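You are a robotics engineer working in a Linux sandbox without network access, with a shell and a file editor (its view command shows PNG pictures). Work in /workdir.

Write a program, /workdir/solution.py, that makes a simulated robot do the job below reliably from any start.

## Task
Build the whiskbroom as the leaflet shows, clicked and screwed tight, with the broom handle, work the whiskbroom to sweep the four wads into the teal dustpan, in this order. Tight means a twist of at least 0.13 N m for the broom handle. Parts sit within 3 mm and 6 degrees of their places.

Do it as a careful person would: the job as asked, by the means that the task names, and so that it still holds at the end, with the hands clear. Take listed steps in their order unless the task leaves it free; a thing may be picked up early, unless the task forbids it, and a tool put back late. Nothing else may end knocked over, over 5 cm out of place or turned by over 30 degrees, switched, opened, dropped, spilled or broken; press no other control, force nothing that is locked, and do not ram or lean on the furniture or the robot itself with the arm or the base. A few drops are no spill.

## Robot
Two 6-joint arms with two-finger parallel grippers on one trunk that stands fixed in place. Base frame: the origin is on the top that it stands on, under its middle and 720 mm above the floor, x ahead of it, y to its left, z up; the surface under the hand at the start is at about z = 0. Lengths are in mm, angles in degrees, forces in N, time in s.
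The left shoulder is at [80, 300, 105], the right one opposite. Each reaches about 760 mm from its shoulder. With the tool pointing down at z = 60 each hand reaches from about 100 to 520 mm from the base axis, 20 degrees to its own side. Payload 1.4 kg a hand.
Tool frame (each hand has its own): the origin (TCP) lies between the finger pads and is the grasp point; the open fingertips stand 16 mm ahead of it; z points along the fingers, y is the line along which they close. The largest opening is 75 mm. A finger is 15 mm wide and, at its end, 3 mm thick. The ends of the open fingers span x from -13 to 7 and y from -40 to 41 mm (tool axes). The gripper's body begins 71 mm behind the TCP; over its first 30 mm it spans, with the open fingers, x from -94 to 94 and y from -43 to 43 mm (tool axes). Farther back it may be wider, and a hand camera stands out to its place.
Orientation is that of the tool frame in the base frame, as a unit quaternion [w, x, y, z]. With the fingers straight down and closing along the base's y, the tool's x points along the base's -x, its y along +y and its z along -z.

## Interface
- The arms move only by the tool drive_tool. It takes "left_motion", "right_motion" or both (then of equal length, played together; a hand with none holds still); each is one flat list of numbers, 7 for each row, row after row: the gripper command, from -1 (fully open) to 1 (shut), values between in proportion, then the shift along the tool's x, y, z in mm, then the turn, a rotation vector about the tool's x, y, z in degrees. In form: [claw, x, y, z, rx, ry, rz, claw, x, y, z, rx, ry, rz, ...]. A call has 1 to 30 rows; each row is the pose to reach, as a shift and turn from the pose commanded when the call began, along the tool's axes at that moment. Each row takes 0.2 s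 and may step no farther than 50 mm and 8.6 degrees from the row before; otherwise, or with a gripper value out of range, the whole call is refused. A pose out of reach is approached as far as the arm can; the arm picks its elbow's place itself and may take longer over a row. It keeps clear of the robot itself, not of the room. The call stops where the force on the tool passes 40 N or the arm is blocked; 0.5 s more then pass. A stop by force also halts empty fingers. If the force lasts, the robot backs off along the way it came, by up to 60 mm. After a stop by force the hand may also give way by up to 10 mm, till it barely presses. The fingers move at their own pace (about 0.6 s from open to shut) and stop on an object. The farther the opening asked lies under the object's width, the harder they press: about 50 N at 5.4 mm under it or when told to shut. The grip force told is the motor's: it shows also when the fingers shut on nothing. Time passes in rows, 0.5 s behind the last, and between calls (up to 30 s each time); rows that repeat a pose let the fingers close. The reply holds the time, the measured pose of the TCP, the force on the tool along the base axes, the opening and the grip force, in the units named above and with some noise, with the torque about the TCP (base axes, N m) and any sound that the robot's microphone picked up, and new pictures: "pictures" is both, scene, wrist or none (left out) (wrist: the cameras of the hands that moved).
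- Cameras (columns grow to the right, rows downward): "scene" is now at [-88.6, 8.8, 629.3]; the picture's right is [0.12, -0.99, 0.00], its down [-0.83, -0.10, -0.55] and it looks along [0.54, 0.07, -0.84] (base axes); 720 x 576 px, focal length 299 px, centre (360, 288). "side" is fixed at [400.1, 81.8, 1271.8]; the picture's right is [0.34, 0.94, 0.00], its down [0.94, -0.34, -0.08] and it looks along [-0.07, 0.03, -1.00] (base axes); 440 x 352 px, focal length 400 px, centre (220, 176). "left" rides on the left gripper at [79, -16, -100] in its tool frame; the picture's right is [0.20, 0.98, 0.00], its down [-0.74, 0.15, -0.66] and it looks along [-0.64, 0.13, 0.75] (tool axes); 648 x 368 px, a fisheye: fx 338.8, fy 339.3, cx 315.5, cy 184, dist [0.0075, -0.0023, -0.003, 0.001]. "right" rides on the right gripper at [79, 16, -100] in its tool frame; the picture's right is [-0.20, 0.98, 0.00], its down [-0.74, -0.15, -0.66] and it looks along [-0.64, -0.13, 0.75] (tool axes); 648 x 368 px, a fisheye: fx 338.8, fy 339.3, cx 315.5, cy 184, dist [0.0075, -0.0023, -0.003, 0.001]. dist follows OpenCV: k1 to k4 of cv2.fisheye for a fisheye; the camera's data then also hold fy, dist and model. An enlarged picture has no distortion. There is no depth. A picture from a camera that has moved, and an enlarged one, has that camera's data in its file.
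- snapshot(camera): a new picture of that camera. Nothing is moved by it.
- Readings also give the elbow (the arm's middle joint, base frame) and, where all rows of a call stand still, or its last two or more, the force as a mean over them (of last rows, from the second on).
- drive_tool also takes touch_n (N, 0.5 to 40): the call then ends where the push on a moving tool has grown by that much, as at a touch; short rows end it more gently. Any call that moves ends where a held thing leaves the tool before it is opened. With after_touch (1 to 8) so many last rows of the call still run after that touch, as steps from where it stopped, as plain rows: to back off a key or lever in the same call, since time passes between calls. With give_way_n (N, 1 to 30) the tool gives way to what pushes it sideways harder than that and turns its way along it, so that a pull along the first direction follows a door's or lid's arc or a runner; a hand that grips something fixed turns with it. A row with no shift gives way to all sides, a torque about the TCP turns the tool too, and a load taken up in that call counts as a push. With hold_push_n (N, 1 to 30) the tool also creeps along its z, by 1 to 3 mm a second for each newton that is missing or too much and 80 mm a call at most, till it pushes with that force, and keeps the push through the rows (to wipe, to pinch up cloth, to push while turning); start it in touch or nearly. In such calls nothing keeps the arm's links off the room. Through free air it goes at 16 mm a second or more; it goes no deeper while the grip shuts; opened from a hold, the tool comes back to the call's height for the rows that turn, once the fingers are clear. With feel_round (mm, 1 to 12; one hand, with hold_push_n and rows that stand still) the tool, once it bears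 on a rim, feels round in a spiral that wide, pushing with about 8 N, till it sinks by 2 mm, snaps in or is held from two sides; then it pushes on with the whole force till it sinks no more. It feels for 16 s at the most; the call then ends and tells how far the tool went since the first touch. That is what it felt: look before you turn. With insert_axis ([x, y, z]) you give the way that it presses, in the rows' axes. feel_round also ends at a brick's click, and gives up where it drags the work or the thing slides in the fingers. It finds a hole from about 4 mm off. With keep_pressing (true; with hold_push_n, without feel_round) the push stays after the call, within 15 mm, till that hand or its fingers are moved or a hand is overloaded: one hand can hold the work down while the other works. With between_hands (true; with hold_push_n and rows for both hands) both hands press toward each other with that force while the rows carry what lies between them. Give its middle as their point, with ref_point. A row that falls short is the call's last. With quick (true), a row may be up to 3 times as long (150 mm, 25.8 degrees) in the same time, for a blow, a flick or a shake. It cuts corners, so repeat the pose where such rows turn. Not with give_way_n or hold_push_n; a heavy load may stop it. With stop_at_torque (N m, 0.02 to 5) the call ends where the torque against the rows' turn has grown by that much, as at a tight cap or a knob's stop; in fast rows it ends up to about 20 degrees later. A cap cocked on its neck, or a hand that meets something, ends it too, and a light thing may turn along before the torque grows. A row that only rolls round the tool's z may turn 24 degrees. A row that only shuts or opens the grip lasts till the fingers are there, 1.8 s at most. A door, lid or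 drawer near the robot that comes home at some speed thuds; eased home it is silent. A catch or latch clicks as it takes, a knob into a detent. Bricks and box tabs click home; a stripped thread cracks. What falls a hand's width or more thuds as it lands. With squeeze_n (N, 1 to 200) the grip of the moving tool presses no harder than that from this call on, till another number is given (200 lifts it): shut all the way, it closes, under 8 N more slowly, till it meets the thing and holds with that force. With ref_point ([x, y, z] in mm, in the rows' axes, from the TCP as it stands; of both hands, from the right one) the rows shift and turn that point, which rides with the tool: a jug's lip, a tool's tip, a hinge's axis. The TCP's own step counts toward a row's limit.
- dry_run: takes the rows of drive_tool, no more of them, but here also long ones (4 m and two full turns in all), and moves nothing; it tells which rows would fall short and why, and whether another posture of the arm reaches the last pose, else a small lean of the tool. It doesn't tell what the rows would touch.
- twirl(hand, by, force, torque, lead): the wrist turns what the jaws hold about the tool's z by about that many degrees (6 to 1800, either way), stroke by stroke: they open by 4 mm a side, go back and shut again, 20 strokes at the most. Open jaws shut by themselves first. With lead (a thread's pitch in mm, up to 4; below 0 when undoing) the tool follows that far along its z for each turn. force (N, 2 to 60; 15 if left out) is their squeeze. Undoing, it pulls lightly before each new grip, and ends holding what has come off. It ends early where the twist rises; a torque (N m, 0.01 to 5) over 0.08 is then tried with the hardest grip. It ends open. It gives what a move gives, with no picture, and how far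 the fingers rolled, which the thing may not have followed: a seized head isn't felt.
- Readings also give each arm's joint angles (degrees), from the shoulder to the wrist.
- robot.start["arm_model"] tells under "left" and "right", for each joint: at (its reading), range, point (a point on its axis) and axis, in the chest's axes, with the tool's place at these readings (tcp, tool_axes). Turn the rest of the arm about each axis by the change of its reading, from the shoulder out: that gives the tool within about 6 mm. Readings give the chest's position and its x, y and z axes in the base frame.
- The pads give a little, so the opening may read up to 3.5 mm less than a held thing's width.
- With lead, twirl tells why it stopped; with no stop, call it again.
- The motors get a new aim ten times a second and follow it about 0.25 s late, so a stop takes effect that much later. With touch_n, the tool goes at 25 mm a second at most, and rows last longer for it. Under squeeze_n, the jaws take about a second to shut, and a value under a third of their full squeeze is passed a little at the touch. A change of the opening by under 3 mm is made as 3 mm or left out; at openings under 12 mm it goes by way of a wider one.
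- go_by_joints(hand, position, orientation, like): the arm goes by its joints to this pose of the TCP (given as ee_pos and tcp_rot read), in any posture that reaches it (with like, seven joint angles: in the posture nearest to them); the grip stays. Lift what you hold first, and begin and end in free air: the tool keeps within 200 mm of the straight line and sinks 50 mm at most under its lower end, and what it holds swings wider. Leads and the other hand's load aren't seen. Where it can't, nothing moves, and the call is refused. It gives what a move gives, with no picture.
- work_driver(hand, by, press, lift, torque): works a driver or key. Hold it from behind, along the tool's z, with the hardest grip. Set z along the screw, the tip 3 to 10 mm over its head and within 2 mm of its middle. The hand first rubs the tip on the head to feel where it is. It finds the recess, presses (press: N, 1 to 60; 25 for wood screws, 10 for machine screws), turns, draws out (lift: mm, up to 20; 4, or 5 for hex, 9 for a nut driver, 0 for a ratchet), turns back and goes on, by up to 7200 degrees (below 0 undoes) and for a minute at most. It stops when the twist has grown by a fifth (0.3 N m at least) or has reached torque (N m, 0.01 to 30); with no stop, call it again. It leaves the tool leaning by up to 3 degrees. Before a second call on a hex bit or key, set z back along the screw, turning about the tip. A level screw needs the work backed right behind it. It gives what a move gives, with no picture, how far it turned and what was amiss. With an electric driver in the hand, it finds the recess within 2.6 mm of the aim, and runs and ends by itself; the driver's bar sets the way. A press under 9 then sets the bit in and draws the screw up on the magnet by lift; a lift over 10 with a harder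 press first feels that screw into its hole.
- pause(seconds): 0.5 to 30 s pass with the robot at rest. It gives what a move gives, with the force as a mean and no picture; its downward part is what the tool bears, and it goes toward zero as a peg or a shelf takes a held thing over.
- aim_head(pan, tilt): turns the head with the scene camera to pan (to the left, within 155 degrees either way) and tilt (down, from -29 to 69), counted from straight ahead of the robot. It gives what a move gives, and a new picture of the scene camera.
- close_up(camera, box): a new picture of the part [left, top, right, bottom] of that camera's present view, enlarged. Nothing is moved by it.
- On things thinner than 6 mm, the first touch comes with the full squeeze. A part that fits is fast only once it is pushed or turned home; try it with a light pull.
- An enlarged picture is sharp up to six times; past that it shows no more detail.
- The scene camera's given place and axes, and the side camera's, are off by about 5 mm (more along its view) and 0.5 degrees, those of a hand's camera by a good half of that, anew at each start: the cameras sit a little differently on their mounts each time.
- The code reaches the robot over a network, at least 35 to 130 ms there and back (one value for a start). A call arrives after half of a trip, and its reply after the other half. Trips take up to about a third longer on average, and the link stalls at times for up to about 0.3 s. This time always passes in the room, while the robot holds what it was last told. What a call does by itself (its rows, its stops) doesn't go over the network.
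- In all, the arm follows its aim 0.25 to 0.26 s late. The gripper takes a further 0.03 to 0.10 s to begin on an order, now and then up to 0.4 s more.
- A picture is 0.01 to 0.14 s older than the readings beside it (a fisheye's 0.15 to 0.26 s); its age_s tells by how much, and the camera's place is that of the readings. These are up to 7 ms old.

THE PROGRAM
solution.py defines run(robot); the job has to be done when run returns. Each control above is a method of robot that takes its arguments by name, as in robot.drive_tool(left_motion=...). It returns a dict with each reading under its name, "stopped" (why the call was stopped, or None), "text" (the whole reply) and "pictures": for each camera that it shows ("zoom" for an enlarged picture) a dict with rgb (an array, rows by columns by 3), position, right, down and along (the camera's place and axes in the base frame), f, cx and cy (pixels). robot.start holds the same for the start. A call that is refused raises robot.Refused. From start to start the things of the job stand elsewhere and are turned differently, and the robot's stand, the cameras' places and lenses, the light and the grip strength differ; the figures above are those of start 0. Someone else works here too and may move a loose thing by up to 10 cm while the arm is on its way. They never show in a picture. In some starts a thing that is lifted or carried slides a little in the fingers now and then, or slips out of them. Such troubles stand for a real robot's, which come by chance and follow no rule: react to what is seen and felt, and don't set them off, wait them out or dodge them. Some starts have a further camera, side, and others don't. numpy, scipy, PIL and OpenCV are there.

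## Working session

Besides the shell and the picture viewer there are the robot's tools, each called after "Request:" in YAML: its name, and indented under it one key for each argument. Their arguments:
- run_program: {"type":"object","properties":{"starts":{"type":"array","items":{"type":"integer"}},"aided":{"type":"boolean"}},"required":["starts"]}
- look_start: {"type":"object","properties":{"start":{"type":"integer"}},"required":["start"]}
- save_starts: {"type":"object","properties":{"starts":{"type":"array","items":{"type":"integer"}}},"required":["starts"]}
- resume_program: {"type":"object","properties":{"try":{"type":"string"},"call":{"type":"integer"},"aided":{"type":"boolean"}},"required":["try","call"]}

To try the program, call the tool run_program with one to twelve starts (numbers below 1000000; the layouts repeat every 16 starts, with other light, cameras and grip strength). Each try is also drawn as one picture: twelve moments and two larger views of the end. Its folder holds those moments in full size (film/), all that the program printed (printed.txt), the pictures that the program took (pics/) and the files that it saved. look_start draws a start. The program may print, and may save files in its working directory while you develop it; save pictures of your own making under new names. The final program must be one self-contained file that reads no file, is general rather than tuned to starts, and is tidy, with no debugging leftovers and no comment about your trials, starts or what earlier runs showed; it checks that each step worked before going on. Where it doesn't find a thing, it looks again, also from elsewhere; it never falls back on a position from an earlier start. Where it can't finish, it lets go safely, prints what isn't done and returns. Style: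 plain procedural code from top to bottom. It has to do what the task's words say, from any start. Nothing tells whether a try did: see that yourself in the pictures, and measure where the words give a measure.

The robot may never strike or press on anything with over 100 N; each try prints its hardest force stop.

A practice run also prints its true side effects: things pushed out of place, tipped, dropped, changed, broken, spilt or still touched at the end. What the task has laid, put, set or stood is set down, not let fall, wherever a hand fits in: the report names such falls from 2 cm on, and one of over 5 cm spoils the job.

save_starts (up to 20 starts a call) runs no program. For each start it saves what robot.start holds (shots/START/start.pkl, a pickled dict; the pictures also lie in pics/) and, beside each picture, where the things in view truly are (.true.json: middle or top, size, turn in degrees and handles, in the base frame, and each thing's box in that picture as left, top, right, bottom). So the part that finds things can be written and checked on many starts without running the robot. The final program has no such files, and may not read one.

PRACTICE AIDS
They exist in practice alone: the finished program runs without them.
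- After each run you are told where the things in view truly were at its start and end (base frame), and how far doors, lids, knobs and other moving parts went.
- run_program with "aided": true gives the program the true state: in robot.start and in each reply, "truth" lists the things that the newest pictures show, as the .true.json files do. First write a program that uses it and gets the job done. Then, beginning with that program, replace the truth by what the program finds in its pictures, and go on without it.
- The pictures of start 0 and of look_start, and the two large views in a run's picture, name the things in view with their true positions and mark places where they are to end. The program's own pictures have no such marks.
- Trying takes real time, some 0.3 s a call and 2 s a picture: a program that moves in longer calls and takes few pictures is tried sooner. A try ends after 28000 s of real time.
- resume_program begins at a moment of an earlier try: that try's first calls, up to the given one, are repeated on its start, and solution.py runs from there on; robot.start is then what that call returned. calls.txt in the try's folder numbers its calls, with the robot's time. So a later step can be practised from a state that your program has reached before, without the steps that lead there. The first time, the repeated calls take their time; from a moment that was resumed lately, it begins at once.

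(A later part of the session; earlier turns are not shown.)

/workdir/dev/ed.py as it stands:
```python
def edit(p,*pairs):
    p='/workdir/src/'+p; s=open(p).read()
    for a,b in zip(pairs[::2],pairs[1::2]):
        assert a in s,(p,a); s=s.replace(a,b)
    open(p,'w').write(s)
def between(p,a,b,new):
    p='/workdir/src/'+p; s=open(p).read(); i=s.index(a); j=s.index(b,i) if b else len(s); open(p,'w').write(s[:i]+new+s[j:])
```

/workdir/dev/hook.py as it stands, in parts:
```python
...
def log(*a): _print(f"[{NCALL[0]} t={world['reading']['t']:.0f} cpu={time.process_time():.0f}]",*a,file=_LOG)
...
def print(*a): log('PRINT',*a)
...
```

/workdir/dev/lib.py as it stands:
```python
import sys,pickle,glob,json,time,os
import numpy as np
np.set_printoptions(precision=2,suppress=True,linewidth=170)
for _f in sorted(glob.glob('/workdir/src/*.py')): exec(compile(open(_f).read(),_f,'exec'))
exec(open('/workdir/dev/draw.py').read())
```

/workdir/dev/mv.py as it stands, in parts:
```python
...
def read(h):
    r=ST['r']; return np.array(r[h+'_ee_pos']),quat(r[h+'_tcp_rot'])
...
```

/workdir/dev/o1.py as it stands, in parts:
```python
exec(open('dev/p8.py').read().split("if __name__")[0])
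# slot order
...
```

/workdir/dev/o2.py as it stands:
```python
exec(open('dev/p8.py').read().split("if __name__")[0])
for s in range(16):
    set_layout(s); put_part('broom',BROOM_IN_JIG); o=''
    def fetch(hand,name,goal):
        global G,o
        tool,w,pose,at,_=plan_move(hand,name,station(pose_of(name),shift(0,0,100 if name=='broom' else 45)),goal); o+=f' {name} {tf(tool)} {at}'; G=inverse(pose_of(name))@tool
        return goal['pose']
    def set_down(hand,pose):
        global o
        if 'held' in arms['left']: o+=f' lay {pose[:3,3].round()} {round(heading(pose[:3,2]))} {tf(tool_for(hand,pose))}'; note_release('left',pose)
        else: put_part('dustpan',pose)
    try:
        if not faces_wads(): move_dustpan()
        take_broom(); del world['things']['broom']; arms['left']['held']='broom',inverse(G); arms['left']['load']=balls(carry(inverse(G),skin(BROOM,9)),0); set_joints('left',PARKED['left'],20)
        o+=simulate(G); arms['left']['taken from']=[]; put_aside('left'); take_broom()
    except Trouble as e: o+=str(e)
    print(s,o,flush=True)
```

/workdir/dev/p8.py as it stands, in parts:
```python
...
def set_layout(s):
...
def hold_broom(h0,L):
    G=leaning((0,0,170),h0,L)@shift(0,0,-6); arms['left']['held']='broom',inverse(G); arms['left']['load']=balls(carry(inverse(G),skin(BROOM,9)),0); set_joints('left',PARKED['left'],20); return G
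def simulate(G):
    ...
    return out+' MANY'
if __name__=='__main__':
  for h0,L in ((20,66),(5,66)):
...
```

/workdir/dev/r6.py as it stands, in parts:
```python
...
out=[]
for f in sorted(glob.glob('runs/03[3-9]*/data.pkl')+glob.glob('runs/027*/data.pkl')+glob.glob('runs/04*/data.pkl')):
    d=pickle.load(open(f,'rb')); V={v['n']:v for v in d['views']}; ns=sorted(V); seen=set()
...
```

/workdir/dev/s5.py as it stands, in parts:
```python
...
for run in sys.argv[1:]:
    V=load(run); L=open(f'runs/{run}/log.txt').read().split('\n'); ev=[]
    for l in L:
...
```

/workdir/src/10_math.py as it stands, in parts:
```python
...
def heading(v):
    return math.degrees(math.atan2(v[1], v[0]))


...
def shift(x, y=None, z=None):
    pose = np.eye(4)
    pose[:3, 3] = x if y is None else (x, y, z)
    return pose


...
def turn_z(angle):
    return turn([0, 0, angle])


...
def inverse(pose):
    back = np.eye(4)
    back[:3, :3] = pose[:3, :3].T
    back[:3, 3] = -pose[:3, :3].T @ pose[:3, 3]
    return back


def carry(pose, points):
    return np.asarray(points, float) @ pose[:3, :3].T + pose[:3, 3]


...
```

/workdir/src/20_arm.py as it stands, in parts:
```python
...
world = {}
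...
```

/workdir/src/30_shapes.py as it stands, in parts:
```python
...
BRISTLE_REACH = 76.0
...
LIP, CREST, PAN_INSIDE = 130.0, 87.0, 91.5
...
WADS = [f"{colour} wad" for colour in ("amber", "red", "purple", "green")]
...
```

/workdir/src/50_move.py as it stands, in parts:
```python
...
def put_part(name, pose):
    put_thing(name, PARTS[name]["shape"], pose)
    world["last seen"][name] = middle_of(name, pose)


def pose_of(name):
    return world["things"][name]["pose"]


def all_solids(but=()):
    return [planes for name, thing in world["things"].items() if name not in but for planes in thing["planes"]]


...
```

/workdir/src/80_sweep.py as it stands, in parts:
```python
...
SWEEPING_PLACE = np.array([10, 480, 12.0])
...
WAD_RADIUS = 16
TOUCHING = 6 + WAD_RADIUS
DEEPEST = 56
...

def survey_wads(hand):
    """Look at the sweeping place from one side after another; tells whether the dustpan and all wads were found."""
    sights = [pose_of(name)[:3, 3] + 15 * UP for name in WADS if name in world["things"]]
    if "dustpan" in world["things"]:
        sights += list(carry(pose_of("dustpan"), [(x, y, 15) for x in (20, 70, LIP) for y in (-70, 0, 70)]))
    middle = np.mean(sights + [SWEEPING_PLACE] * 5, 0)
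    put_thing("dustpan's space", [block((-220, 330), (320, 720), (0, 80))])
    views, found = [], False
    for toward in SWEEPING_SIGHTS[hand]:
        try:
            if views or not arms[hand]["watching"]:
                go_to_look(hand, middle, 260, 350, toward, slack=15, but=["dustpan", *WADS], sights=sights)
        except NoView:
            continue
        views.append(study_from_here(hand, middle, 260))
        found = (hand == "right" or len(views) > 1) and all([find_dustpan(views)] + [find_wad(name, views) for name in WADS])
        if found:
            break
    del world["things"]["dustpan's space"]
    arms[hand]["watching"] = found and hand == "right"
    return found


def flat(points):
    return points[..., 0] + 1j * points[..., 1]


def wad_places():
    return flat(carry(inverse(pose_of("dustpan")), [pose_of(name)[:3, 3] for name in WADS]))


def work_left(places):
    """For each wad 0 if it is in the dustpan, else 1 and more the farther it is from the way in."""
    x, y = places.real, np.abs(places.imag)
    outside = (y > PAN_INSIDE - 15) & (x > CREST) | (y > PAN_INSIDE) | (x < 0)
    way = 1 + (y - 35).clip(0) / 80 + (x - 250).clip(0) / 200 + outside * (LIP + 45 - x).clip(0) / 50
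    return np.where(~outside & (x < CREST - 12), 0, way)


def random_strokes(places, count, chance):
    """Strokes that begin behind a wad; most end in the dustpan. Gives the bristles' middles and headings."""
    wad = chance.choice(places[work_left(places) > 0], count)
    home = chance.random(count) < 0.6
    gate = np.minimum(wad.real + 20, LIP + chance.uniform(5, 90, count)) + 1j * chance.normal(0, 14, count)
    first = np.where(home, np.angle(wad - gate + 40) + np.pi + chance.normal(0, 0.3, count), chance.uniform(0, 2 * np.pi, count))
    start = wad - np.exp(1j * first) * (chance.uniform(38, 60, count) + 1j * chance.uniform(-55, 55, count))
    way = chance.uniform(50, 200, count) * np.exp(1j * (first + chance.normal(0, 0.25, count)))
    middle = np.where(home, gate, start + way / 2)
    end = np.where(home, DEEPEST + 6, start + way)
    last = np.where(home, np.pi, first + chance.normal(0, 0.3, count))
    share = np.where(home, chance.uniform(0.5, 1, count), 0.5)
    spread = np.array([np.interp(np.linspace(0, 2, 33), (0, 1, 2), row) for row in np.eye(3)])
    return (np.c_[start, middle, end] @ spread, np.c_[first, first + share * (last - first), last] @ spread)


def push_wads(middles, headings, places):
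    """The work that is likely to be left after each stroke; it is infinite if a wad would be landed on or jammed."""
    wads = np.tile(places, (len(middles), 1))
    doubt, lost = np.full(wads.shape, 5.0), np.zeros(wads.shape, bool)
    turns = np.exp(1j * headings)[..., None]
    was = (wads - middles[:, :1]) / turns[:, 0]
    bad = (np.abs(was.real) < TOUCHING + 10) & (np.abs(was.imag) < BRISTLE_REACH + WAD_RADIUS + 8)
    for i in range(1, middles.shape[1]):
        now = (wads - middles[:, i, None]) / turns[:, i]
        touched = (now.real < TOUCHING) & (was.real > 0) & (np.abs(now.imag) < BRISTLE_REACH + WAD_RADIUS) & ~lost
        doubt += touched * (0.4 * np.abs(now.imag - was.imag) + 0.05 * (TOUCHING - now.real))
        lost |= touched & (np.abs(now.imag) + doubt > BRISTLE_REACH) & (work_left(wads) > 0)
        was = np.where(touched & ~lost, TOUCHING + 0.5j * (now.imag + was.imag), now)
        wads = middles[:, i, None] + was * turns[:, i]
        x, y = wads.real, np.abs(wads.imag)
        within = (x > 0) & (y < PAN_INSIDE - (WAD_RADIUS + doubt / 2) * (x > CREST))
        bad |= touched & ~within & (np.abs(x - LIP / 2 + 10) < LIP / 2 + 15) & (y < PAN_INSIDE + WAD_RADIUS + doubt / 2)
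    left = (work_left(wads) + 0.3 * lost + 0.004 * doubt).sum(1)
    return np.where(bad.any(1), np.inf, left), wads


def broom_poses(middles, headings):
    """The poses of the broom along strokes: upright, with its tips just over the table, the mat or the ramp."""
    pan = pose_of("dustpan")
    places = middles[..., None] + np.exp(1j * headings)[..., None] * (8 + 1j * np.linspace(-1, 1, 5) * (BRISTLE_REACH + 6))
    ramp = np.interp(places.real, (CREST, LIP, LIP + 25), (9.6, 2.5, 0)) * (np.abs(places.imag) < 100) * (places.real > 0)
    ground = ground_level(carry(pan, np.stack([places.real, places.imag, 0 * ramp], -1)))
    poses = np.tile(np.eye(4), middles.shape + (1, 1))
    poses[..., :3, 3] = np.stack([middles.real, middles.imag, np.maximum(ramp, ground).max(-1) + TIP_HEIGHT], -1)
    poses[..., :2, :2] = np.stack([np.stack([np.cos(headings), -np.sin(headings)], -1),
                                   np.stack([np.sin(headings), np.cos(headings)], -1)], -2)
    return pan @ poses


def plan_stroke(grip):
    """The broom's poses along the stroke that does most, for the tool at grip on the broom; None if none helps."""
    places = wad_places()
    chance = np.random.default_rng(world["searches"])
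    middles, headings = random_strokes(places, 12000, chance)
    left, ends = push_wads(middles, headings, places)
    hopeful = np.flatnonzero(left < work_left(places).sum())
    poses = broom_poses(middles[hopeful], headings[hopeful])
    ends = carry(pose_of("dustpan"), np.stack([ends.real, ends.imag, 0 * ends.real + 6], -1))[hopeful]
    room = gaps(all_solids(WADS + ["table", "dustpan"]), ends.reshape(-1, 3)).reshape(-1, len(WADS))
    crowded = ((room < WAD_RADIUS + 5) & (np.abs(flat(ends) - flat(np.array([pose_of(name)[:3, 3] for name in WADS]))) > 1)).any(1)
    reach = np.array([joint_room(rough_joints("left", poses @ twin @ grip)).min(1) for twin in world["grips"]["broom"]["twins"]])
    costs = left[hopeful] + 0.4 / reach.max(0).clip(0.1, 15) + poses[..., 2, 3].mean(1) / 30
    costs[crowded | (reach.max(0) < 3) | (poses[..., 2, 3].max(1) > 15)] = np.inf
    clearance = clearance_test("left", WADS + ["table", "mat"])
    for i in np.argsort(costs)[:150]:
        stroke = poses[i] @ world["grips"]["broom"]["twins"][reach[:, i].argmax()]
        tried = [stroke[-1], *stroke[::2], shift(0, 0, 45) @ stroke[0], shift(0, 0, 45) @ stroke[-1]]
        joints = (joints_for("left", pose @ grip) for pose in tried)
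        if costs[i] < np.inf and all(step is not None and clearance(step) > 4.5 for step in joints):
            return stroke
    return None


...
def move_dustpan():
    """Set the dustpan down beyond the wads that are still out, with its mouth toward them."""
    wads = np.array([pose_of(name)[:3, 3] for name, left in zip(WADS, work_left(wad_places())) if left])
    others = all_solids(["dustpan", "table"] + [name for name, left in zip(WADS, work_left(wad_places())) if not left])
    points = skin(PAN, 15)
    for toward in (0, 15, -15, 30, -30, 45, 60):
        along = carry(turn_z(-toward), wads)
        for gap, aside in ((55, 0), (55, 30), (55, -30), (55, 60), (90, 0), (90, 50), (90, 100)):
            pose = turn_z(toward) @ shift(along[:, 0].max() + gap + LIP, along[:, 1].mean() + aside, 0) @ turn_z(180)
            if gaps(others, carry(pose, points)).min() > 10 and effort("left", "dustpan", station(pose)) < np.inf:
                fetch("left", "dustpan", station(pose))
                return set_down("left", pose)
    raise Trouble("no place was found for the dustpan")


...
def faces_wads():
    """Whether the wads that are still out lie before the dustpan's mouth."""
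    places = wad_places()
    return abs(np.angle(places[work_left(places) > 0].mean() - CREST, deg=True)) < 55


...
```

```bash
cd /workdir && cat dev/ed.py dev/ck.py; cat src/50_move.py
```

```text
def edit(p,*pairs):
    p='/workdir/src/'+p; s=open(p).read()
    for a,b in zip(pairs[::2],pairs[1::2]):
        assert a in s,(p,a); s=s.replace(a,b)
    open(p,'w').write(s)
def between(p,a,b,new):
    p='/workdir/src/'+p; s=open(p).read(); i=s.index(a); j=s.index(b,i) if b else len(s); open(p,'w').write(s[:i]+new+s[j:])
exec(open('/workdir/dev/lib.py').read())
from scipy.spatial.transform import Rotation as Rot
def set_joints(h,j,w=40):
    T=links(h,j)[-1]; world['reading'].update({h+'_ee_pos':T[:3,3],h+'_tcp_rot':Rot.from_matrix(T[:3,:3]).as_quat()[[3,0,1,2]],h+'_width':w}); arms[h]['aim']=np.array(j,float)
def load_ck(run,name):
    n,done,a,w,t=pickle.load(open(glob.glob(f'/workdir/runs/{run}*/ck_{name}.pkl')[0],'rb'))
    arms.clear(); arms.update(a); world.clear(); world.update(w); world['reading']={'t':0}
    for h in SIDE: set_joints(h,arms[h]['aim'])
    if 'GRIPS_' not in globals(): globals()['GRIPS_']=all_grips()
    world['grips']=GRIPS_; world.setdefault('tried',[]); put_thing('table',[block((-900,900),(-900,1200),(-700,0))])
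    return t
def tf(T): return 'h%.0f l%.0f %s'%(heading(T[:3,2]),angle_between(T[:3,2],-UP),'lo' if T[2,0]<0 else 'hi')
# ---------------------------------------------------------------- keeping clear


def put_thing(name, shape, pose=np.eye(4)):
    """Note where a thing stands, so that the arms keep clear of it."""
    world["things"][name] = {"shape": shape, "pose": pose, "planes": placed_planes(shape, pose)}


def put_part(name, pose):
    put_thing(name, PARTS[name]["shape"], pose)
    world["last seen"][name] = middle_of(name, pose)


def pose_of(name):
    return world["things"][name]["pose"]


def all_solids(but=()):
    return [planes for name, thing in world["things"].items() if name not in but for planes in thing["planes"]]


def skin(shape, spacing):
    """Points along all edges of a shape and across its faces."""
    points = []
    for body in shape:
        corners = body["corners"]
        for a, b, c in corners[ConvexHull(corners).simplices]:
            n = int(max(length(b - a), length(c - a), length(c - b)) / spacing * 1.5) + 1
            points += [a + ((b - a) * i + (c - a) * j) / n for i in range(n + 1) for j in range(n + 1 - i)]
    points = np.array(points)
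    return np.vstack([body["corners"] for body in shape]
                     + [points[np.unique(np.floor(points / spacing), axis=0, return_index=True)[1]]])


def balls(points, radius):
    return np.c_[points, np.full(len(points), radius)]


FINGER_SKIN = skin(finger_shape(0, 1), 9)
HAND_BALLS = np.vstack([balls([(x, y, -77) for x in (-79, -55, -30, -8) for y in (-32, -11, 11, 32)], 14),
                        balls([(-72, 0, -95)], 22), balls([(-44, 0, z) for z in (-105, -125, -145, -170)], 32)])
LINK_BALLS = ((0, balls([(0, 0, z) for z in (-80, -40, 0)], 55)),
              (1, balls([(0, 0, z) for z in range(0, 265, 44)], 48)),
              (2, np.vstack([balls([(-60, 0, z) for z in range(35, 246, 35)], 45), balls([(-35, 0, -5)], 70)])),
              (3, balls([(0, 0, 37)], 42)))


def robot_balls(hand, joints, width):
    """Balls that fill the arm, the gripper and what it holds; those of the arm's foot come first."""
    arm = arms[hand]
    poses = true_links(hand, joints)
    finger = FINGER_SKIN + (0, width / 2, 0)
    camera = carry(arm["mount"], (0, 0, -10))
    on_tool = np.vstack([balls([camera], 21), balls(np.linspace(camera, (-44, 0, -113), 7)[1:5], 11), HAND_BALLS,
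                         balls(finger, 0), balls(finger * (1, -1, 1), 0), arm["load"]])
    return np.vstack([np.c_[carry(poses[link], group[:, :3]), group[:, 3]]
                      for link, group in LINK_BALLS + ((6, on_tool),)])


def clearance_test(hand, but=(), width=None):
    """A function that tells how far the arm stays from everything at given joint angles."""
    solids = all_solids(but)
    width = opening(hand) if width is None else width
    other = robot_balls(OTHER[hand], read_joints(OTHER[hand]), opening(OTHER[hand]))
    other = np.vstack([other[other[:, 3] > 0], other[other[:, 3] == 0][::12] + (0, 0, 0, 8)])
    foot, arm_count = 10, sum(len(group) for _, group in LINK_BALLS)

    def gap_between(a, b):
        return (cdist(a[:, :3], b[:, :3]) - a[:, 3:] - b[:, 3]).min()

    def clearance(joints):
        own = robot_balls(hand, joints, width)
        free, camera = own[foot:], own[arm_count:arm_count + 1]
        return min((gaps(solids, free[:, :3]) - free[:, 3]).min(), gap_between(own, other) - 35,
                   gap_between(own[:arm_count], other[:arm_count]) - 58, wrist_reach(joints) - 55,
                   gap_between(camera, own[:foot]), gap_between(own[arm_count + 1:], own[:foot]) - 10,
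                   gap_between(camera, own[foot:arm_count]) + 15)

    return clearance


# ---------------------------------------------------------------- moving

SHAKE = np.array([1, -0.8, -0.9, -1.8, 2, 2])
MOST_LEAD = np.array([0.7, 1.1, 1.2, 1.9, 1.6, 1.5])
CARRYING_SPEED = 0.6


def play(hand, aims, **options):
    """Send joint aims as rows, with more rows put in where a step would be too long."""
    arm = arms[hand]
    aims = [aim for a, b in zip([arm["aim"]] + aims, aims) for aim in np.linspace(a, b, int(stride(hand, a, b) / 1.06) + 2)[1:]]
    for first in range(0, len(aims), 30):
        back = inverse(links(hand, arm["aim"])[-1])
        rows = []
        for aim in aims[first:first + 30]:
            step = back @ links(hand, aim)[-1]
            rows += [arm["claw"], *step[:3, 3], *turn_vector(step)]
            note_aim(hand, aim)
        reply = call("drive_tool", **{hand + "_motion": [float(x) for x in rows]}, pictures="none", **options)
        why = reply["stopped"] or next((key for key in reply if "out of reach" in key), None)
        if why:
            arm["aim"], arm["astray"] = read_joints(hand), True
            raise Trouble(f"the {hand} arm did not get through: {why}")


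def anchor(hand):
    """After a stop, make the robot's aim agree again with the one that rows are counted from."""
    arm = arms[hand]
    if arm.pop("astray", False):
        pose = links(hand, arm["aim"])[-1]
        vector = np.radians(turn_vector(pose))
        call("go_by_joints", hand=hand, position=pose[:3, 3].tolist(), like=list(world["reading"][hand + "_joint angles"]),
             orientation=[math.cos(length(vector) / 2), *(unit(vector) * math.sin(length(vector) / 2)).tolist()])


def stride(hand, a, b):
    """How many rows at full speed lie between two sets of joint angles."""
    change = change_between(links(hand, a)[-1], links(hand, b)[-1])
    return max(length(change[:3]) / 44, length(change[3:]) / 7.6, np.abs(a - b).max() / 9)


def timed(hand, corners, speed, clearance=None):
    """Joint aims, one for each row, that ease along a path at a share of the full speed.

    The wrist trails the other joints, so the arm slows down where it passes close to things.
    """
    fine = [corners[0]]
    for a, b in zip(corners, corners[1:]):
        fine += list(np.linspace(a, b, int(np.abs(a - b).max() / 3) + 2)[1:])
    rooms = np.array([clearance(joints) if clearance else np.inf for joints in fine])
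    speeds = np.clip((minimum_filter1d(rooms, 3) - 5) / 32, 0.22, speed)
    way = np.cumsum([0] + [(stride(hand, a, b) + 1e-9) / share for a, b, share in zip(fine, fine[1:], speeds)])
    for count in range(1, 1000):
        steps = np.minimum(1, 0.4 * np.minimum(np.arange(count) + 1, count - np.arange(count) - 0.3))
        if steps.sum() >= way[-1]:
            break
    marks = np.cumsum(steps) / steps.sum() * way[-1]
    return list(np.array([np.interp(marks, way, column) for column in np.array(fine).T]).T)


def find_path(hand, goal, margin):
    """Corners of a path to the goal's joint angles that keeps a margin except near its ends, or None."""
    clearance = clearance_test(hand)
    ends = (read_joints(hand), goal)
    end_gaps = [clearance(end) - 1.5 for end in ends]

    def is_clear(a, b):
        way, part = max(length((b - a) * JOINT_LEVER), 1), 0.0
        while True:
            joints = a + (b - a) * min(part, 1)
            gap = clearance(joints)
            if gap < min(margin, *(end_gap + 0.04 * length((joints - end) * JOINT_LEVER)
                                   for end, end_gap in zip(ends, end_gaps))):
                return False
            if part >= 1:
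                return True
            part += max(0.8 * gap, 8) / way

    if end_gaps[1] < -2:
        return None
    if is_clear(*ends):
        return list(ends)
    chance = np.random.default_rng(0)
    trees = [[[end]] for end in ends]
    for attempt in range(700):
        tree, other = trees[attempt % 2], trees[1 - attempt % 2]
        path = tree[chance.integers(len(tree))]
        step = chance.normal(size=6) * chance.uniform(1, 12) * (1, 1, 1, 1, 1.5, 2.5)
        via = path[-1] + step + chance.uniform(-12, 0) * np.array([0, 1, 0, chance.uniform(-1, 0.5), 0, 0])
        via = np.clip(via, JOINT_RANGE[:, 0] + 2.5, JOINT_RANGE[:, 1] - 2.5)
        if joint_room(via) < 2 or not is_clear(path[-1], via):
            continue
        tree.append(path + [via])
        nearest = min(other, key=lambda path: length((path[-1] - via) * JOINT_LEVER))
        for meeting in (nearest, other[chance.integers(len(other))]):
            if is_clear(via, meeting[-1]):
                corners = (tree[-1] + meeting[::-1])[::1 - 2 * (attempt % 2)]
                short = [0]
                while short[-1] < len(corners) - 1:
                    short.append(next(i for i in range(len(corners) - 1, short[-1], -1)
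                                      if i == short[-1] + 1 or is_clear(corners[short[-1]], corners[i])))
                return [corners[i] for i in short]
    return None


def travel(hand, goal):
    """Take the arm through free air to the goal's joint angles."""
    corners = find_path(hand, goal, world["margin"]) or find_path(hand, goal, world["margin"] / 3)
    if corners is None:
        raise Trouble(f"the {hand} arm found no clear way")
    arms[hand]["watching"] = False
    speed = CARRYING_SPEED if "held" in arms[hand] else 1.0
    play(hand, timed(hand, [arms[hand]["aim"]] + corners[1:], speed, clearance_test(hand)) + [goal])
    anchor(hand)


def joints_along(hand, poses):
    joints = [joints_for(hand, pose, spare=0.8) for pose in poses]
    if any(step is None for step in joints):
        raise Trouble(f"the {hand} arm does not reach that far")
    return joints


def aims_along(hand, poses):
    """The joint aims that hold the tool at poses against the weight of what it carries."""
    return np.array([joints - load_torques(hand, links(hand, joints)) / STIFFNESS for joints in joints_along(hand, poses)])


def poses_between(a, b, step):
    change = change_between(a, b)
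    count = int(max(length(change[:3]) / step, length(change[3:]) / min(6, step))) + 1
    return [nudged(a, change * (i + 1) / count) for i in range(count)]


def follow(hand, poses, leads=0):
    """Lead the tool through poses, one for each row, pulling each joint ahead by its friction."""
    joints, aims = read_joints(hand), aims_along(hand, poses)
    steps = np.diff(aims, axis=0, prepend=[joints - load_torques(hand, links(hand, joints)) / STIFFNESS])
    play(hand, list(aims + FRICTION_LAG * np.clip(steps / 0.06, -1, 1) + leads))


def glide(hand, goal, step=8.0):
    """Move the tool in a straight line, by about step mm a row."""
    follow(hand, poses_between(tool_now(hand), goal, step))


def come_in(hand, start, goal, lead, shake=0):
    """Go back to a pose and come from there to the goal, with a lead on each joint.

    Friction leaves the same error each time, and more surely so if all joints are
    shaken loose first. Gives the lead that would have made up for the error.
    """
    far, near = aims_along(hand, [start, goal]) + lead
    loose = far + SHAKE
    play(hand, [far] + [loose, loose, far, far] * shake + [(far + near) / 2, near, near])
    return lead + joints_along(hand, [goal])[0] - arms[hand]["calibration"][PLAY] * arm_state(hand)[2] - read_joints(hand)


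def settle(hand, start, goal, point, within, shake=0, tries=4, lead=None):
    """Come in to a pose again and again until a point that rides with the tool is where it should be.

    Height counts less than the place seen from above. Gives the joints' lead.
    """
    far, near = joints_along(hand, [start, goal])
    if lead is None:
        lead = FRICTION_LAG * np.clip((near - far) / 0.3, -1, 1)
    for attempt in range(tries):
        better = come_in(hand, start, goal, lead, shake)
        now = tool_now(hand)
        miss = length((carry(now, point) - carry(goal, point)) * (1, 1, 0.5))
        if max(miss, length(change_between(now, goal)[3:]) / 1.3) < within * (1 + attempt / 8) or attempt == tries - 1:
            return lead
        lead = np.clip(lead + (better - lead) * (1 if attempt == 0 else 0.6), -MOST_LEAD, MOST_LEAD)


def set_jaws(hand, width, squeeze=200):
    """Open or shut the fingers with the arm at rest."""
    arms[hand]["claw"] = float(np.clip(1 - width / 37.5, -1, 1))
    play(hand, [arms[hand]["aim"]], squeeze_n=squeeze)


def hold(hand, name, pose):
    """Note that a part, which is now at this pose, rides in the hand."""
    world["things"].pop(name, None)
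    in_tool = inverse(tool_now(hand)) @ pose
    arms[hand]["held"] = name, in_tool
    arms[hand]["load"] = balls(carry(in_tool, skin(PARTS[name]["shape"], 9)), 0)


def held_pose(hand):
    return tool_now(hand) @ arms[hand]["held"][1]


def note_release(hand, pose):
    """Note that the held part is no longer in the hand but at a pose."""
    put_part(arms[hand].pop("held")[0], pose)
    arms[hand]["load"] = np.zeros((0, 4))
    arms[hand].pop("best score", None)


def let_go(hand, width, pose):
    note_release(hand, pose)
    set_jaws(hand, width)


# ---------------------------------------------------------------- looking


def go_to_look(hand, target, radius, distance, toward=None, slack=25.0, but=(), apart=(), sights=()):
    """Bring the hand's camera to a clear view of a ball round the target.

    toward is the wanted direction of the view, apart lists directions to keep away from,
    and sights are points that matter more than the rest.
    """
    arm = arms[hand]
    target = np.asarray(target, float)
    mount = camera_mount(hand, arm["calibration"])
    clearance = clearance_test(hand)
    screens = all_solids(UNSEEN + tuple(but)) + sum(hand_solids(OTHER[hand]).values(), [])
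    here = read_joints(hand)
    chance = np.random.default_rng(len(arm["fixes"]))
    probes = target + np.vstack([circle(0.7 * radius, 0, 12), circle(0.35 * radius, 0, 6), (0, 0, 0)])
    probes = np.vstack([probes, *list(sights) * 3])
    sideways = max(0.05, 0.7 - radius / distance)
    options = []
    for attempt in range(2500):
        if len(options) >= 30 or (attempt > 1000 and options):
            break
        wanted = -UP if toward is None else unit(toward)
        direction = unit(wanted + chance.normal(size=3) * np.radians(slack) * 0.6 * (1 + attempt / 1500))
        far = distance * chance.uniform(0.9, 1.2 + attempt / 2500)
        in_camera = unit([chance.uniform(-sideways, sideways), chance.uniform(-0.5, -0.2), 1])
        camera = frame(target - far * direction, direction, chance.normal(size=3)) @ inverse(frame((0, 0, 0), in_camera, (1, 0, 0)))
        joints = joints_for(hand, camera @ inverse(mount), spare=3)
        if joints is None or any(angle_between(direction, other) < 30 for other in apart):
            continue
        if clearance(joints) < world["margin"] + 3:
            continue
        fingers = placed_planes(gripper_shape(opening(hand)), camera @ inverse(mount))
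        covered = hidden(screens + fingers, camera[:3, 3], probes).mean()
        options.append((angle_between(direction, wanted) / slack + 3 * far / distance + 8 * covered
                        + np.abs(joints - here).max() / 90, attempt, joints))
    for _, _, joints in sorted(options)[:4]:
        if find_path(hand, joints, world["margin"]) is not None:
            travel(hand, joints)
            return rest(hand)
    raise NoView(f"the {hand} camera found no place to look from")


def rest(hand):
    """Wait until the arm has stopped swinging."""
    for _ in range(3):
        before = read_pose(hand)
        call("pause", seconds=0.5)
        if length(change_between(before, read_pose(hand)) * (1, 1, 1, 3, 3, 3)) < 0.8:
            break
```

```bash
cd /workdir && cp -r src v/src_038 && cat > dev/o3.py <<'E'
exec(open('dev/p8.py').read().split("if __name__")[0])
rows=[]
for s in eval(sys.argv[1]):
  for side in (-1,1):
    print('layout',s,'side',side)
    for x in (80,95,110,120,130,145,165):
        o=''
        for y in (70,78,86,94,104,115):
            if x<112 and 80<y<107: o+='   . '; continue
            set_layout(s); G=hold_broom(5,63)
            for n,p in zip(WADS,((40,60),(45,10),(40,-25),(x,side*y))): put_part(n,pose_of('dustpan')@shift(*p,0))
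            r=simulate(G); o+=' %4s'%(str(r.count('['))if 'DONE' in r else 'X%d'%r.count('s]'))
        print(x,o,flush=True)
E
time python dev/o3.py "[2]"
```

```text
layout 2 side -1
80    X0   X0   .    .    .    X1
95    X0   X0   .    .    .     4
110     1   X0   .    .    .    X0
120     1   X0   X0   X0   X0    3
130     1   X0   X0   X0   X0    2
145     1    1    2    2    2    2
165     1    1    1    2    2    2
layout 2 side 1
80     1   X0   .    .    .    X0
95     1   X0   .    .    .    X0
110     1   X0   .    .    .    X0
120     1   X0   X0   X0   X0   X0
130     1    1   X0   X0   X0   X0
145     1    1    1    1   X0   X0
165     1    1    1    1    1    1
real	1m20.034s
user	1m52.549s
sys	0m4.426s
```

```bash
cd /workdir && cat > /tmp/e.py <<'E'
exec(open('/workdir/dev/ed.py').read())
between('80_sweep.py','def random_strokes','def broom_poses','''def random_strokes(places, count, chance):
    """Strokes that begin behind a wad; many end in the dustpan. Gives the bristles' middles and headings."""
    wad = chance.choice(places[work_left(places) > 0], count)
    home = chance.random(count) < 0.5
    gate = np.minimum(wad.real + 20, LIP + chance.uniform(5, 90, count)) + 1j * chance.normal(0, 14, count)
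    inward = np.angle(wad - gate + 40) * chance.uniform(0, 1.3, count).clip(0, 1) + np.pi + chance.normal(0, 0.3, count)
    first = np.where(home, inward, chance.uniform(0, 2 * np.pi, count))
    start = wad - np.exp(1j * first) * (chance.uniform(36, 60, count) + 1j * chance.uniform(-66, 66, count))
    way = np.exp(chance.uniform(3.8, 5.3, count) + 1j * (first + chance.normal(0, 0.25, count)))
    middle = np.where(home, gate, start + way / 2)
    end = np.where(home, DEEPEST + 6 + 1j * gate.imag.clip(-5, 5), start + way)
    last = np.where(home, np.pi, first + chance.normal(0, 0.3, count))
    share = np.where(home, chance.uniform(0.5, 1, count), 0.5)
    spread = np.array([np.interp(np.linspace(0, 2, 33), (0, 1, 2), row) for row in np.eye(3)])
    return np.c_[start, middle, end] @ spread, np.c_[first, first + share * (last - first), last] @ spread


def hits_wall(middles, headings):
    """Which strokes take the bristles across a side wall of the dustpan anywhere but at its low end."""
    along = (np.array([-1, 1])[:, None, None] * (PAN_INSIDE + 1) - middles.imag) / (np.cos(headings) + 1e-9)
    x = middles.real - along * np.sin(headings)
    return ((np.abs(along) < BRISTLE_REACH + 5) & (x > -10) & (x < LIP - 12)).any((0, 2))


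def push_wads(middles, headings, places):
    """The work that is likely to be left after each stroke; it is infinite if a wad would be landed on or jammed."""
    wads = np.tile(places, (len(middles), 1))
    doubt, lost = np.full(wads.shape, 5.0), np.zeros(wads.shape, bool)
    turns = np.exp(1j * headings)[..., None]
    was = (wads - middles[:, :1]) / turns[:, 0]
    bad = (np.abs(was.real) < TOUCHING + 10) & (np.abs(was.imag) < BRISTLE_REACH + WAD_RADIUS + 8)
    for i in range(1, middles.shape[1]):
        now = (wads - middles[:, i, None]) / turns[:, i]
        touched = (now.real < TOUCHING) & (was.real > 0) & (np.abs(now.imag) < BRISTLE_REACH + WAD_RADIUS) & ~lost
        doubt += touched * (0.4 * np.abs(now.imag - was.imag) + 0.05 * (TOUCHING - now.real))
        lost |= touched & (np.abs(now.imag) + doubt > BRISTLE_REACH) & (work_left(wads) > 0)
        was = np.where(touched & ~lost, TOUCHING + 0.5j * (now.imag + was.imag), now)
        apart = was[..., None] - was[:, None]
        overlap = (2 * WAD_RADIUS - np.abs(apart)).clip(0) * (apart != 0) * (touched[..., None] | touched[:, None])
        shove = (overlap * apart / (np.abs(apart) + 1e-9)).sum(2) * (wads.real > CREST)
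        was = was + shove.real.clip(0) + 0.5j * shove.imag
        doubt += 0.25 * np.abs(shove)
        wads = middles[:, i, None] + was * turns[:, i]
        x, y = wads.real, np.abs(wads.imag)
        past_tip = np.minimum(np.abs(places.imag) + 2, np.interp(x, (LIP - 22, LIP), (81, 96))) * on_dustpan(places)
        within = (x > 0) & (y < np.maximum(past_tip, PAN_INSIDE - (WAD_RADIUS + doubt / 2) * (x > CREST)))
        bad |= touched & ~within & (np.abs(x - LIP / 2 + 10) < LIP / 2 + 15) & (y < PAN_INSIDE + WAD_RADIUS + doubt / 2)
    left = (work_left(wads) + 0.3 * lost + 0.004 * doubt).sum(1)
    return np.where(bad.any(1) | hits_wall(middles, headings), np.inf, left), wads


''')
edit('80_sweep.py','def work_left(','''def on_dustpan(places):
    return (places.real > 0) & (places.real < LIP + 8) & (np.abs(places.imag) < PAN_INSIDE + 5)


def work_left(''')
E
python /tmp/e.py; time python dev/o3.py "[2]"
```

```text
layout 2 side -1
80     1    1   .    .    .     3
95     1    1   .    .    .     3
110     1    1   .    .    .     3
120     1    1    2    2   X0    3
130     1    1    2    2   X0    2
145     1    1    2    2    2    2
165     1    1    1    2    2    2
layout 2 side 1
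80     1    1   .    .    .    X1
95     1    1   .    .    .    X1
110     1    1   .    .    .    X0
120     1    1    1   X0   X0   X0
130     1    1    1    1   X0   X0
145     1    1    1    2    2    2
165     1    1    1    1    1    2
real	1m6.378s
user	1m32.636s
sys	0m2.063s
```

```bash
cd /workdir && cat > dev/o4.py <<'E'
exec(open('dev/lib.py').read())
import re
from numpy import array
errs=[]
for r in sorted(glob.glob('runs/03[6-9]*')+glob.glob('runs/04*')):
    L=[l for l in open(r+'/log.txt') if 'survey_wads' in l or 'plan_stroke' in l and 'None' not in l]
    def parse(l):
        v=eval(l[l.index('(True'):].replace('np.','')); pan=v[2]; P=shift(*pan[2],0)@turn_z(pan[3]); w=pan[0]
        if len(v[1])==5: w=w+flat(array(v[1][:4]))*np.exp(-1j*np.radians(pan[3]))
        return P,w
    for a,s,b in zip(L,L[1:],L[2:]):
        if 'plan_stroke' in s and '(True' in a and '(True' in b:
            P,w=parse(a); _,w2=parse(b); S=eval(s[s.index('[(array'):])
            m=array([flat(carry(inverse(P),p)) for p,h in S]); h=np.radians([h-heading(P[:3,0]) for p,h in S]); h=np.unwrap(h)
            if ((m[1]-m[0])/np.exp(1j*h[0])).real<0: h+=np.pi
            spread = np.array([np.interp(np.linspace(0, 2, 33), (0, 1, 2), row) for row in np.eye(3)])
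            left,e=push_wads((m@spread)[None],(h@spread)[None],w)
            print(r[5:],left.round(2),'from',w.imag.round(),'pred',e[0].imag.round(),'true',w2.imag.round(),'x',e[0].real.round(),w2.real.round()); errs+=list(w2.imag-e[0].imag)
print(np.mean(errs),np.std(errs))
E
python dev/o4.py
```

```text
036_start131 [0.28] from [ 27.  40. -61. -35.] pred [ 22.  54. -61. -29.] true [ 12.  47. -64. -35.] x [40. 40. 40. 40.] [41. 49. 43. 43.]
036_start139 [2.18] from [ 10.  -1. -59. -57.] pred [ 22. -10. -72. -42.] true [ 42.   5. -90. -43.] x [ 40.  40. 159.  40.] [ 46.  49. 146.  48.]
036_start139 [1.64] from [ 42.   5. -90. -43.] pred [ 42.   6. -46. -42.] true [ 42.   5. -91. -40.] x [40. 40. 82. 40.] [ 43.  48. 146.  43.]
037_start160 [0.32] from [ 50.  26. -45. -32.] pred [ 54.  22. -55. -23.] true [ 48.  13. -59. -30.] x [40. 40. 40. 40.] [49. 56. 54. 51.]
037_start161 [1.95] from [ 50.  57. -41. -29.] pred [ 43.  61. -53. -21.] true [ 18.  53. -59. -27.] x [ 40. 175.  40.  40.] [43. 46. 45. 49.]
037_start165 [inf] from [ 67.  84. -23.  17.] pred [ 59.  50. -41.  -9.] true [ 40.  44. -41. -10.] x [121. 152.  40.  40.] [15. 50. 47. 49.]
037_start167 [1.68] from [100. 115.  33.  40.] pred [ 35.  -2. -34.  40.] true [ 36.  -1. -31.  40.] x [ 40.  40.  40. 275.] [ 42.  45.  39. 277.]
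037_start167 [0.14] from [ 36.  -1. -31.  40.] pred [ 36.  -1. -31.  24.] true [ 43.  -3. -34.  22.] x [40. 40. 39. 40.] [15. 26. 35. 40.]
037_start169 [1.95] from [ 42.  60. -51. -16.] pred [ 30.  66. -54. -21.] true [ 27.  59. -59. -22.] x [ 40. 186.  40.  40.] [42. 41. 42. 45.]
037_start173 [inf] from [ 74.  76. -13.  -9.] pred [ 83.  43. -11. -39.] true [ 72.  35.  -7. -45.] x [154.  40.  40. 108.] [41. 48. 42. 47.]
038_start178 [2.] from [ 68.  38. -23. -31.] pred [ 67.  22. -20. -52.] true [ 62.  13. -21. -87.] x [115.  40.  40.  40.] [ 40.  51.  41. 124.]
038_start180 [2.34] from [-30.  -9. -99. -78.] pred [-21.  15. -99. -53.] true [-25.   9. -99. -58.] x [ 40.  40. 184.  40.] [ 49.  43. 180.  49.]
038_start180 [0.15] from [-25.   9. -99. -58.] pred [-25.   9. -14. -42.] true [-25.   9.  -4. -58.] x [48. 43. 59. 29.] [44. 44. 72. 49.]
038_start182 [3.51] from [ 26.  27. -54. -73.] pred [ 29.  46. -36. -71.] true [ 12.  46. -37. -76.] x [ 40. 210.  40. 184.] [42. 42. 42. 45.]
038_start184 [4.62] from [118. 126.  59.  60.] pred [ 45. -25.  -2.  60.] true [ 27. -45.  -7.  61.] x [123. 130.  40. 269.] [ 44.  47.  44. 270.]
038_start184 [0.14] from [ 27. -45.  -7.  61.] pred [ 27. -45.  -7.  49.] true [ 20. -45.  -7.  45.] x [40. 40. 40. 40.] [27. 46. 44. 45.]
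038_start186 [2.81] from [128. 132.  32.  62.] pred [128.  42.  10. -22.] true [129.  40.   9. -35.] x [162.  40.  40.  40.] [162.  40.  39.  42.]
038_start186 [0.22] from [129.  40.   9. -35.] pred [ 35.  40.   9. -35.] true [ 12.  46.  10. -32.] x [40. 40. 39. 40.] [39. 33. 11. 38.]
038_start188 [2.03] from [ 60.  50.  -2. -13.] pred [ 68.  36.   4. -28.] true [ 72.  36.   4. -30.] x [221.  40.  40.  40.] [36. 39. 35. 40.]
038_start190 [1.85] from [ 42.  57. -22. -51.] pred [ 38.  59. -21. -53.] true [ 31.  65. -17. -59.] x [ 40. 203.  40.  40.] [39. 42. 40. 44.]
038_start191 [0.36] from [ 54.  53. -32.  -4.] pred [ 58.  26. -45. -13.] true [ 53.  16. -60. -28.] x [41. 41. 41. 41.] [54. 58. 46. 52.]
-4.770772601080345 9.407934651117987
```

```bash
cd /workdir && cat > /tmp/e.py <<'E'
exec(open('/workdir/dev/ed.py').read())
edit('80_sweep.py','''    """Set the dustpan down beyond the wads that are still out, with its mouth toward them."""
    wads = np.array([pose_of(name)[:3, 3] for name, left in zip(WADS, work_left(wad_places())) if left])
    others = all_solids(["dustpan", "table"] + [name for name, left in zip(WADS, work_left(wad_places())) if not left])
''','''    """Set the dustpan down beyond the wads that lie on the table, with its mouth toward them."""
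    for name, riding in zip(WADS, on_dustpan(wad_places())):
        if riding:
            del world["things"][name]
    wads = np.array([pose_of(name)[:3, 3] for name in WADS if name in world["things"]] or [SWEEPING_PLACE - (110, 0, 0)])
    others = all_solids(["dustpan", "table"])
''','''    """Whether the wads that are still out lie before the dustpan's mouth."""
    places = wad_places()
    return abs(np.angle(places[work_left(places) > 0].mean() - CREST, deg=True)) < 55
''','''    """Whether the wads on the table lie before the dustpan's mouth."""
    places = wad_places()
    return abs(np.angle((places[~on_dustpan(places)] - CREST).sum(), deg=True)) < 55
''','default_rng(world["searches"])','default_rng(len(world["tried"]))')
E
python /tmp/e.py; time python dev/o2.py; grep -n "" runs/038_start180/log.txt | sed -n 1,1000p | awk -F'[][ ]' '$2>=100 && $2<=200' | cut -d: -f2- | cut -c1-170
```

```text
0  dustpan h89 l48 lo True broom h10 l63 lo True [4 in, 0.7s] DONE lay [-221. -134.   24.] 60 h-139 l29 hi broom h-120 l24 hi True
1  broom h5 l63 lo True [3 in, 0.7s] [4 in, 1.0s] DONE lay [-221. -134.   24.] 60 h-130 l27 hi broom h-120 l27 hi True
2  broom h5 l63 lo True [3 in, 0.7s] [4 in, 1.0s] DONE lay [-221. -134.   24.] 60 h-130 l27 hi broom h-120 l27 hi True
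3  dustpan h-31 l38 lo True broom h10 l66 lo True [4 in, 0.7s] DONE lay [-221. -134.   24.] 60 h-141 l26 hi broom h-120 l18 hi True
4  broom h-5 l63 lo True [3 in, 0.9s] [4 in, 0.8s] DONE lay [-221. -134.   24.] 60 h-110 l27 hi broom h-120 l27 hi True
5  broom h5 l63 lo True [3 in, 0.7s] [4 in, 0.9s] DONE lay [-221. -134.   24.] 60 h-130 l27 hi broom h-120 l21 hi True
6  broom h5 l63 lo True [3 in, 0.8s] [4 in, 1.0s] DONE lay [-221. -134.   24.] 60 h-130 l27 hi broom h-120 l27 hi True
7  broom h5 l63 lo True [3 in, 0.7s] [4 in, 0.7s] DONE lay [-221. -134.   24.] 60 h-130 l27 hi broom h-120 l21 hi True
8  broom h10 l69 lo True [3 in, 0.6s] [4 in, 0.7s] DONE lay [-221. -134.   24.] 60 h-144 l23 hi broom h-120 l15 hi True
9  broom h5 l63 lo True [3 in, 1.1s] [4 in, 0.9s] DONE lay [-221. -134.   24.] 60 h-130 l27 hi broom h-120 l21 hi True
10  broom h10 l63 lo True [3 in, 0.7s] [3 in, 0.8s] [4 in, 0.8s] DONE lay [-221. -134.   24.] 60 h-139 l29 hi broom h-120 l24 hi True
11  broom h5 l72 lo True [3 in, 0.7s] [4 in, 1.0s] DONE lay [-221. -134.   24.] 60 h-135 l19 hi broom h-120 l21 hi True
12  broom h5 l63 lo True [3 in, 0.7s] [4 in, 0.8s] DONE lay [-221. -134.   24.] 60 h-130 l27 hi broom h-120 l27 hi True
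13  dustpan h95 l48 lo True broom h0 l72 lo True [3 in, 0.8s] [4 in, 0.9s] DONE lay [-221. -134.   24.] 60 h-120 l18 hi broom h-120 l24 hi True
14  broom h-5 l66 lo True [3 in, 0.8s] [4 in, 0.8s] DONE lay [-221. -134.   24.] 60 h-109 l24 hi broom h-120 l27 hi True
15  broom h5 l63 lo True [3 in, 0.7s] [4 in, 0.9s] DONE lay [-221. -134.   24.] 60 h-130 l27 hi broom h-120 l21 hi True
[105 t=205 cpu=42] check_hold [-1.7 -0.5 -1.  -0.1  0.7  0.5] at [ -0.5 -39.3 125.1] share 0.72 [0.64, 0.6]
[110 t=217 cpu=42] settle 4 [ 0.2 -0.5 -1.5] [-0.3  0.1  0.1]
[112 t=217 cpu=42] check_hold [-0.1  0.1  1.1  0.   0.2  0.2] at [ -0.6 -38.  115.8] share 0.76 [0.52, 0.71]
[115 t=220 cpu=43] check_hold [-0.1 -0.4  0.2  0.  -0.  -0.1] at [ -0.4 -38.8  91.3] share 0.76 [0.81, 0.61]
[124 t=238 cpu=43] settle 2 [-0.  -0.4 -0.8] [-0.1 -0.1 -0. ]
[125 t=241 cpu=43] HEARD snap
[125 t=241 cpu=43] push right True
[127 t=244 cpu=43] CHECKPOINT tuft 2 387 MB 01:57
[128 t=247 cpu=43] plan_move left tuft 3 ('h0 l57 lo', np.float64(24.4), array([  0., -64.,  35.]), np.True_)
[128 t=247 cpu=43] plan_move right tuft 3 ('h90 l63 lo', np.float64(18.0), array([-83., -64.,  22.]), np.False_)
[128 t=247 cpu=43] plan_move left tuft 3 ('h0 l57 lo', np.float64(24.4), array([  0., -64.,  35.]), np.True_)
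[130 t=252 cpu=43] KEY left hand out of reach, approached as far as the arm can row 10 (row 10: the arm would meet the robot's body; short by 9.0 mm and 1.0 degrees)
[130 t=252 cpu=43] PRINT the left arm did not get through: left hand out of reach, approached as far as the arm can
[131 t=253 cpu=43] get_clear left None
[132 t=254 cpu=43] get_clear right None
[134 t=258 cpu=44] plan_move left tuft 3 ('h0 l57 lo', np.float64(24.4), array([  0., -64.,  35.]), np.True_)
[134 t=258 cpu=44] plan_move right tuft 3 ('h90 l63 lo', np.float64(18.0), array([-83., -65.,  22.]), np.False_)
[134 t=258 cpu=44] plan_move left tuft 3 ('h0 l57 lo', np.float64(24.4), array([  0., -64.,  35.]), np.True_)
[136 t=262 cpu=44] PRINT the left arm did not get through: left hand out of reach, approached as far as the arm can
[138 t=264 cpu=44] get_clear left None
[139 t=265 cpu=44] get_clear right None
[141 t=269 cpu=44] plan_move left tuft 3 ('h0 l57 lo', np.float64(24.4), array([  0., -64.,  35.]), np.True_)
[141 t=269 cpu=45] plan_move right tuft 3 ('h90 l63 lo', np.float64(18.0), array([-83., -64.,  22.]), np.False_)
[141 t=269 cpu=45] plan_move left tuft 3 ('h0 l57 lo', np.float64(24.4), array([  0., -64.,  35.]), np.True_)
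[143 t=273 cpu=45] PRINT the left arm did not get through: left hand out of reach, approached as far as the arm can
[145 t=275 cpu=45] get_clear left None
[146 t=276 cpu=45] get_clear right None
[148 t=280 cpu=45] plan_move left tuft 3 ('h0 l57 lo', np.float64(24.4), array([  0., -64.,  35.]), np.True_)
[148 t=280 cpu=45] plan_move right tuft 3 ('h90 l63 lo', np.float64(18.0), array([-83., -64.,  22.]), np.False_)
[148 t=280 cpu=45] plan_move left tuft 3 ('h0 l57 lo', np.float64(24.4), array([  0., -64.,  35.]), np.True_)
[150 t=284 cpu=46] PRINT the left arm did not get through: left hand out of reach, approached as far as the arm can
[152 t=286 cpu=46] get_clear left None
[153 t=287 cpu=46] get_clear right None
[155 t=291 cpu=46] plan_move left tuft 3 ('h0 l57 lo', np.float64(24.4), array([  0., -64.,  35.]), np.True_)
[155 t=291 cpu=46] plan_move right tuft 3 ('h90 l63 lo', np.float64(18.0), array([-83., -64.,  22.]), np.False_)
[155 t=291 cpu=46] plan_move left tuft 3 ('h0 l57 lo', np.float64(24.4), array([  0., -64.,  35.]), np.True_)
[157 t=295 cpu=46] PRINT the left arm did not get through: left hand out of reach, approached as far as the arm can
[158 t=296 cpu=46] get_clear left None
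[159 t=297 cpu=46] get_clear right None
[161 t=301 cpu=47] plan_move left tuft 3 ('h0 l57 lo', np.float64(24.4), array([  0., -64.,  35.]), np.True_)
[161 t=301 cpu=47] plan_move right tuft 3 ('h90 l63 lo', np.float64(18.0), array([-83., -64.,  22.]), np.False_)
[161 t=301 cpu=47] plan_move right tuft 3 ('h90 l63 lo', np.float64(18.0), array([-83., -64.,  22.]), np.False_)
[168 t=313 cpu=47] settle 2 [-0.7  0.4 -0.1] [ 0.1 -0.  -0.1]
[169 t=314 cpu=47] take right tuft 3 [39.1, 17.0]
[174 t=327 cpu=49] check_hold [-0.7 -0.6  8.3 -2.9 -4.2 -0.2] at [-82.5 -63.9  52.1] share 0.72 [-1.0]
[178 t=334 cpu=49] set_down right 
[188 t=350 cpu=51] best_pose tuft 3 (array([-29.5, -99.7,   8.3]), 'tilt', 0, 'yaw', -38, np.float64(0.0))
[188 t=350 cpu=51] PRINT the tuft 3 is not where it was seen
[189 t=352 cpu=51] get_clear left None
[190 t=353 cpu=51] get_clear right None
real	0m34.291s
user	0m46.826s
sys	0m1.287s
```

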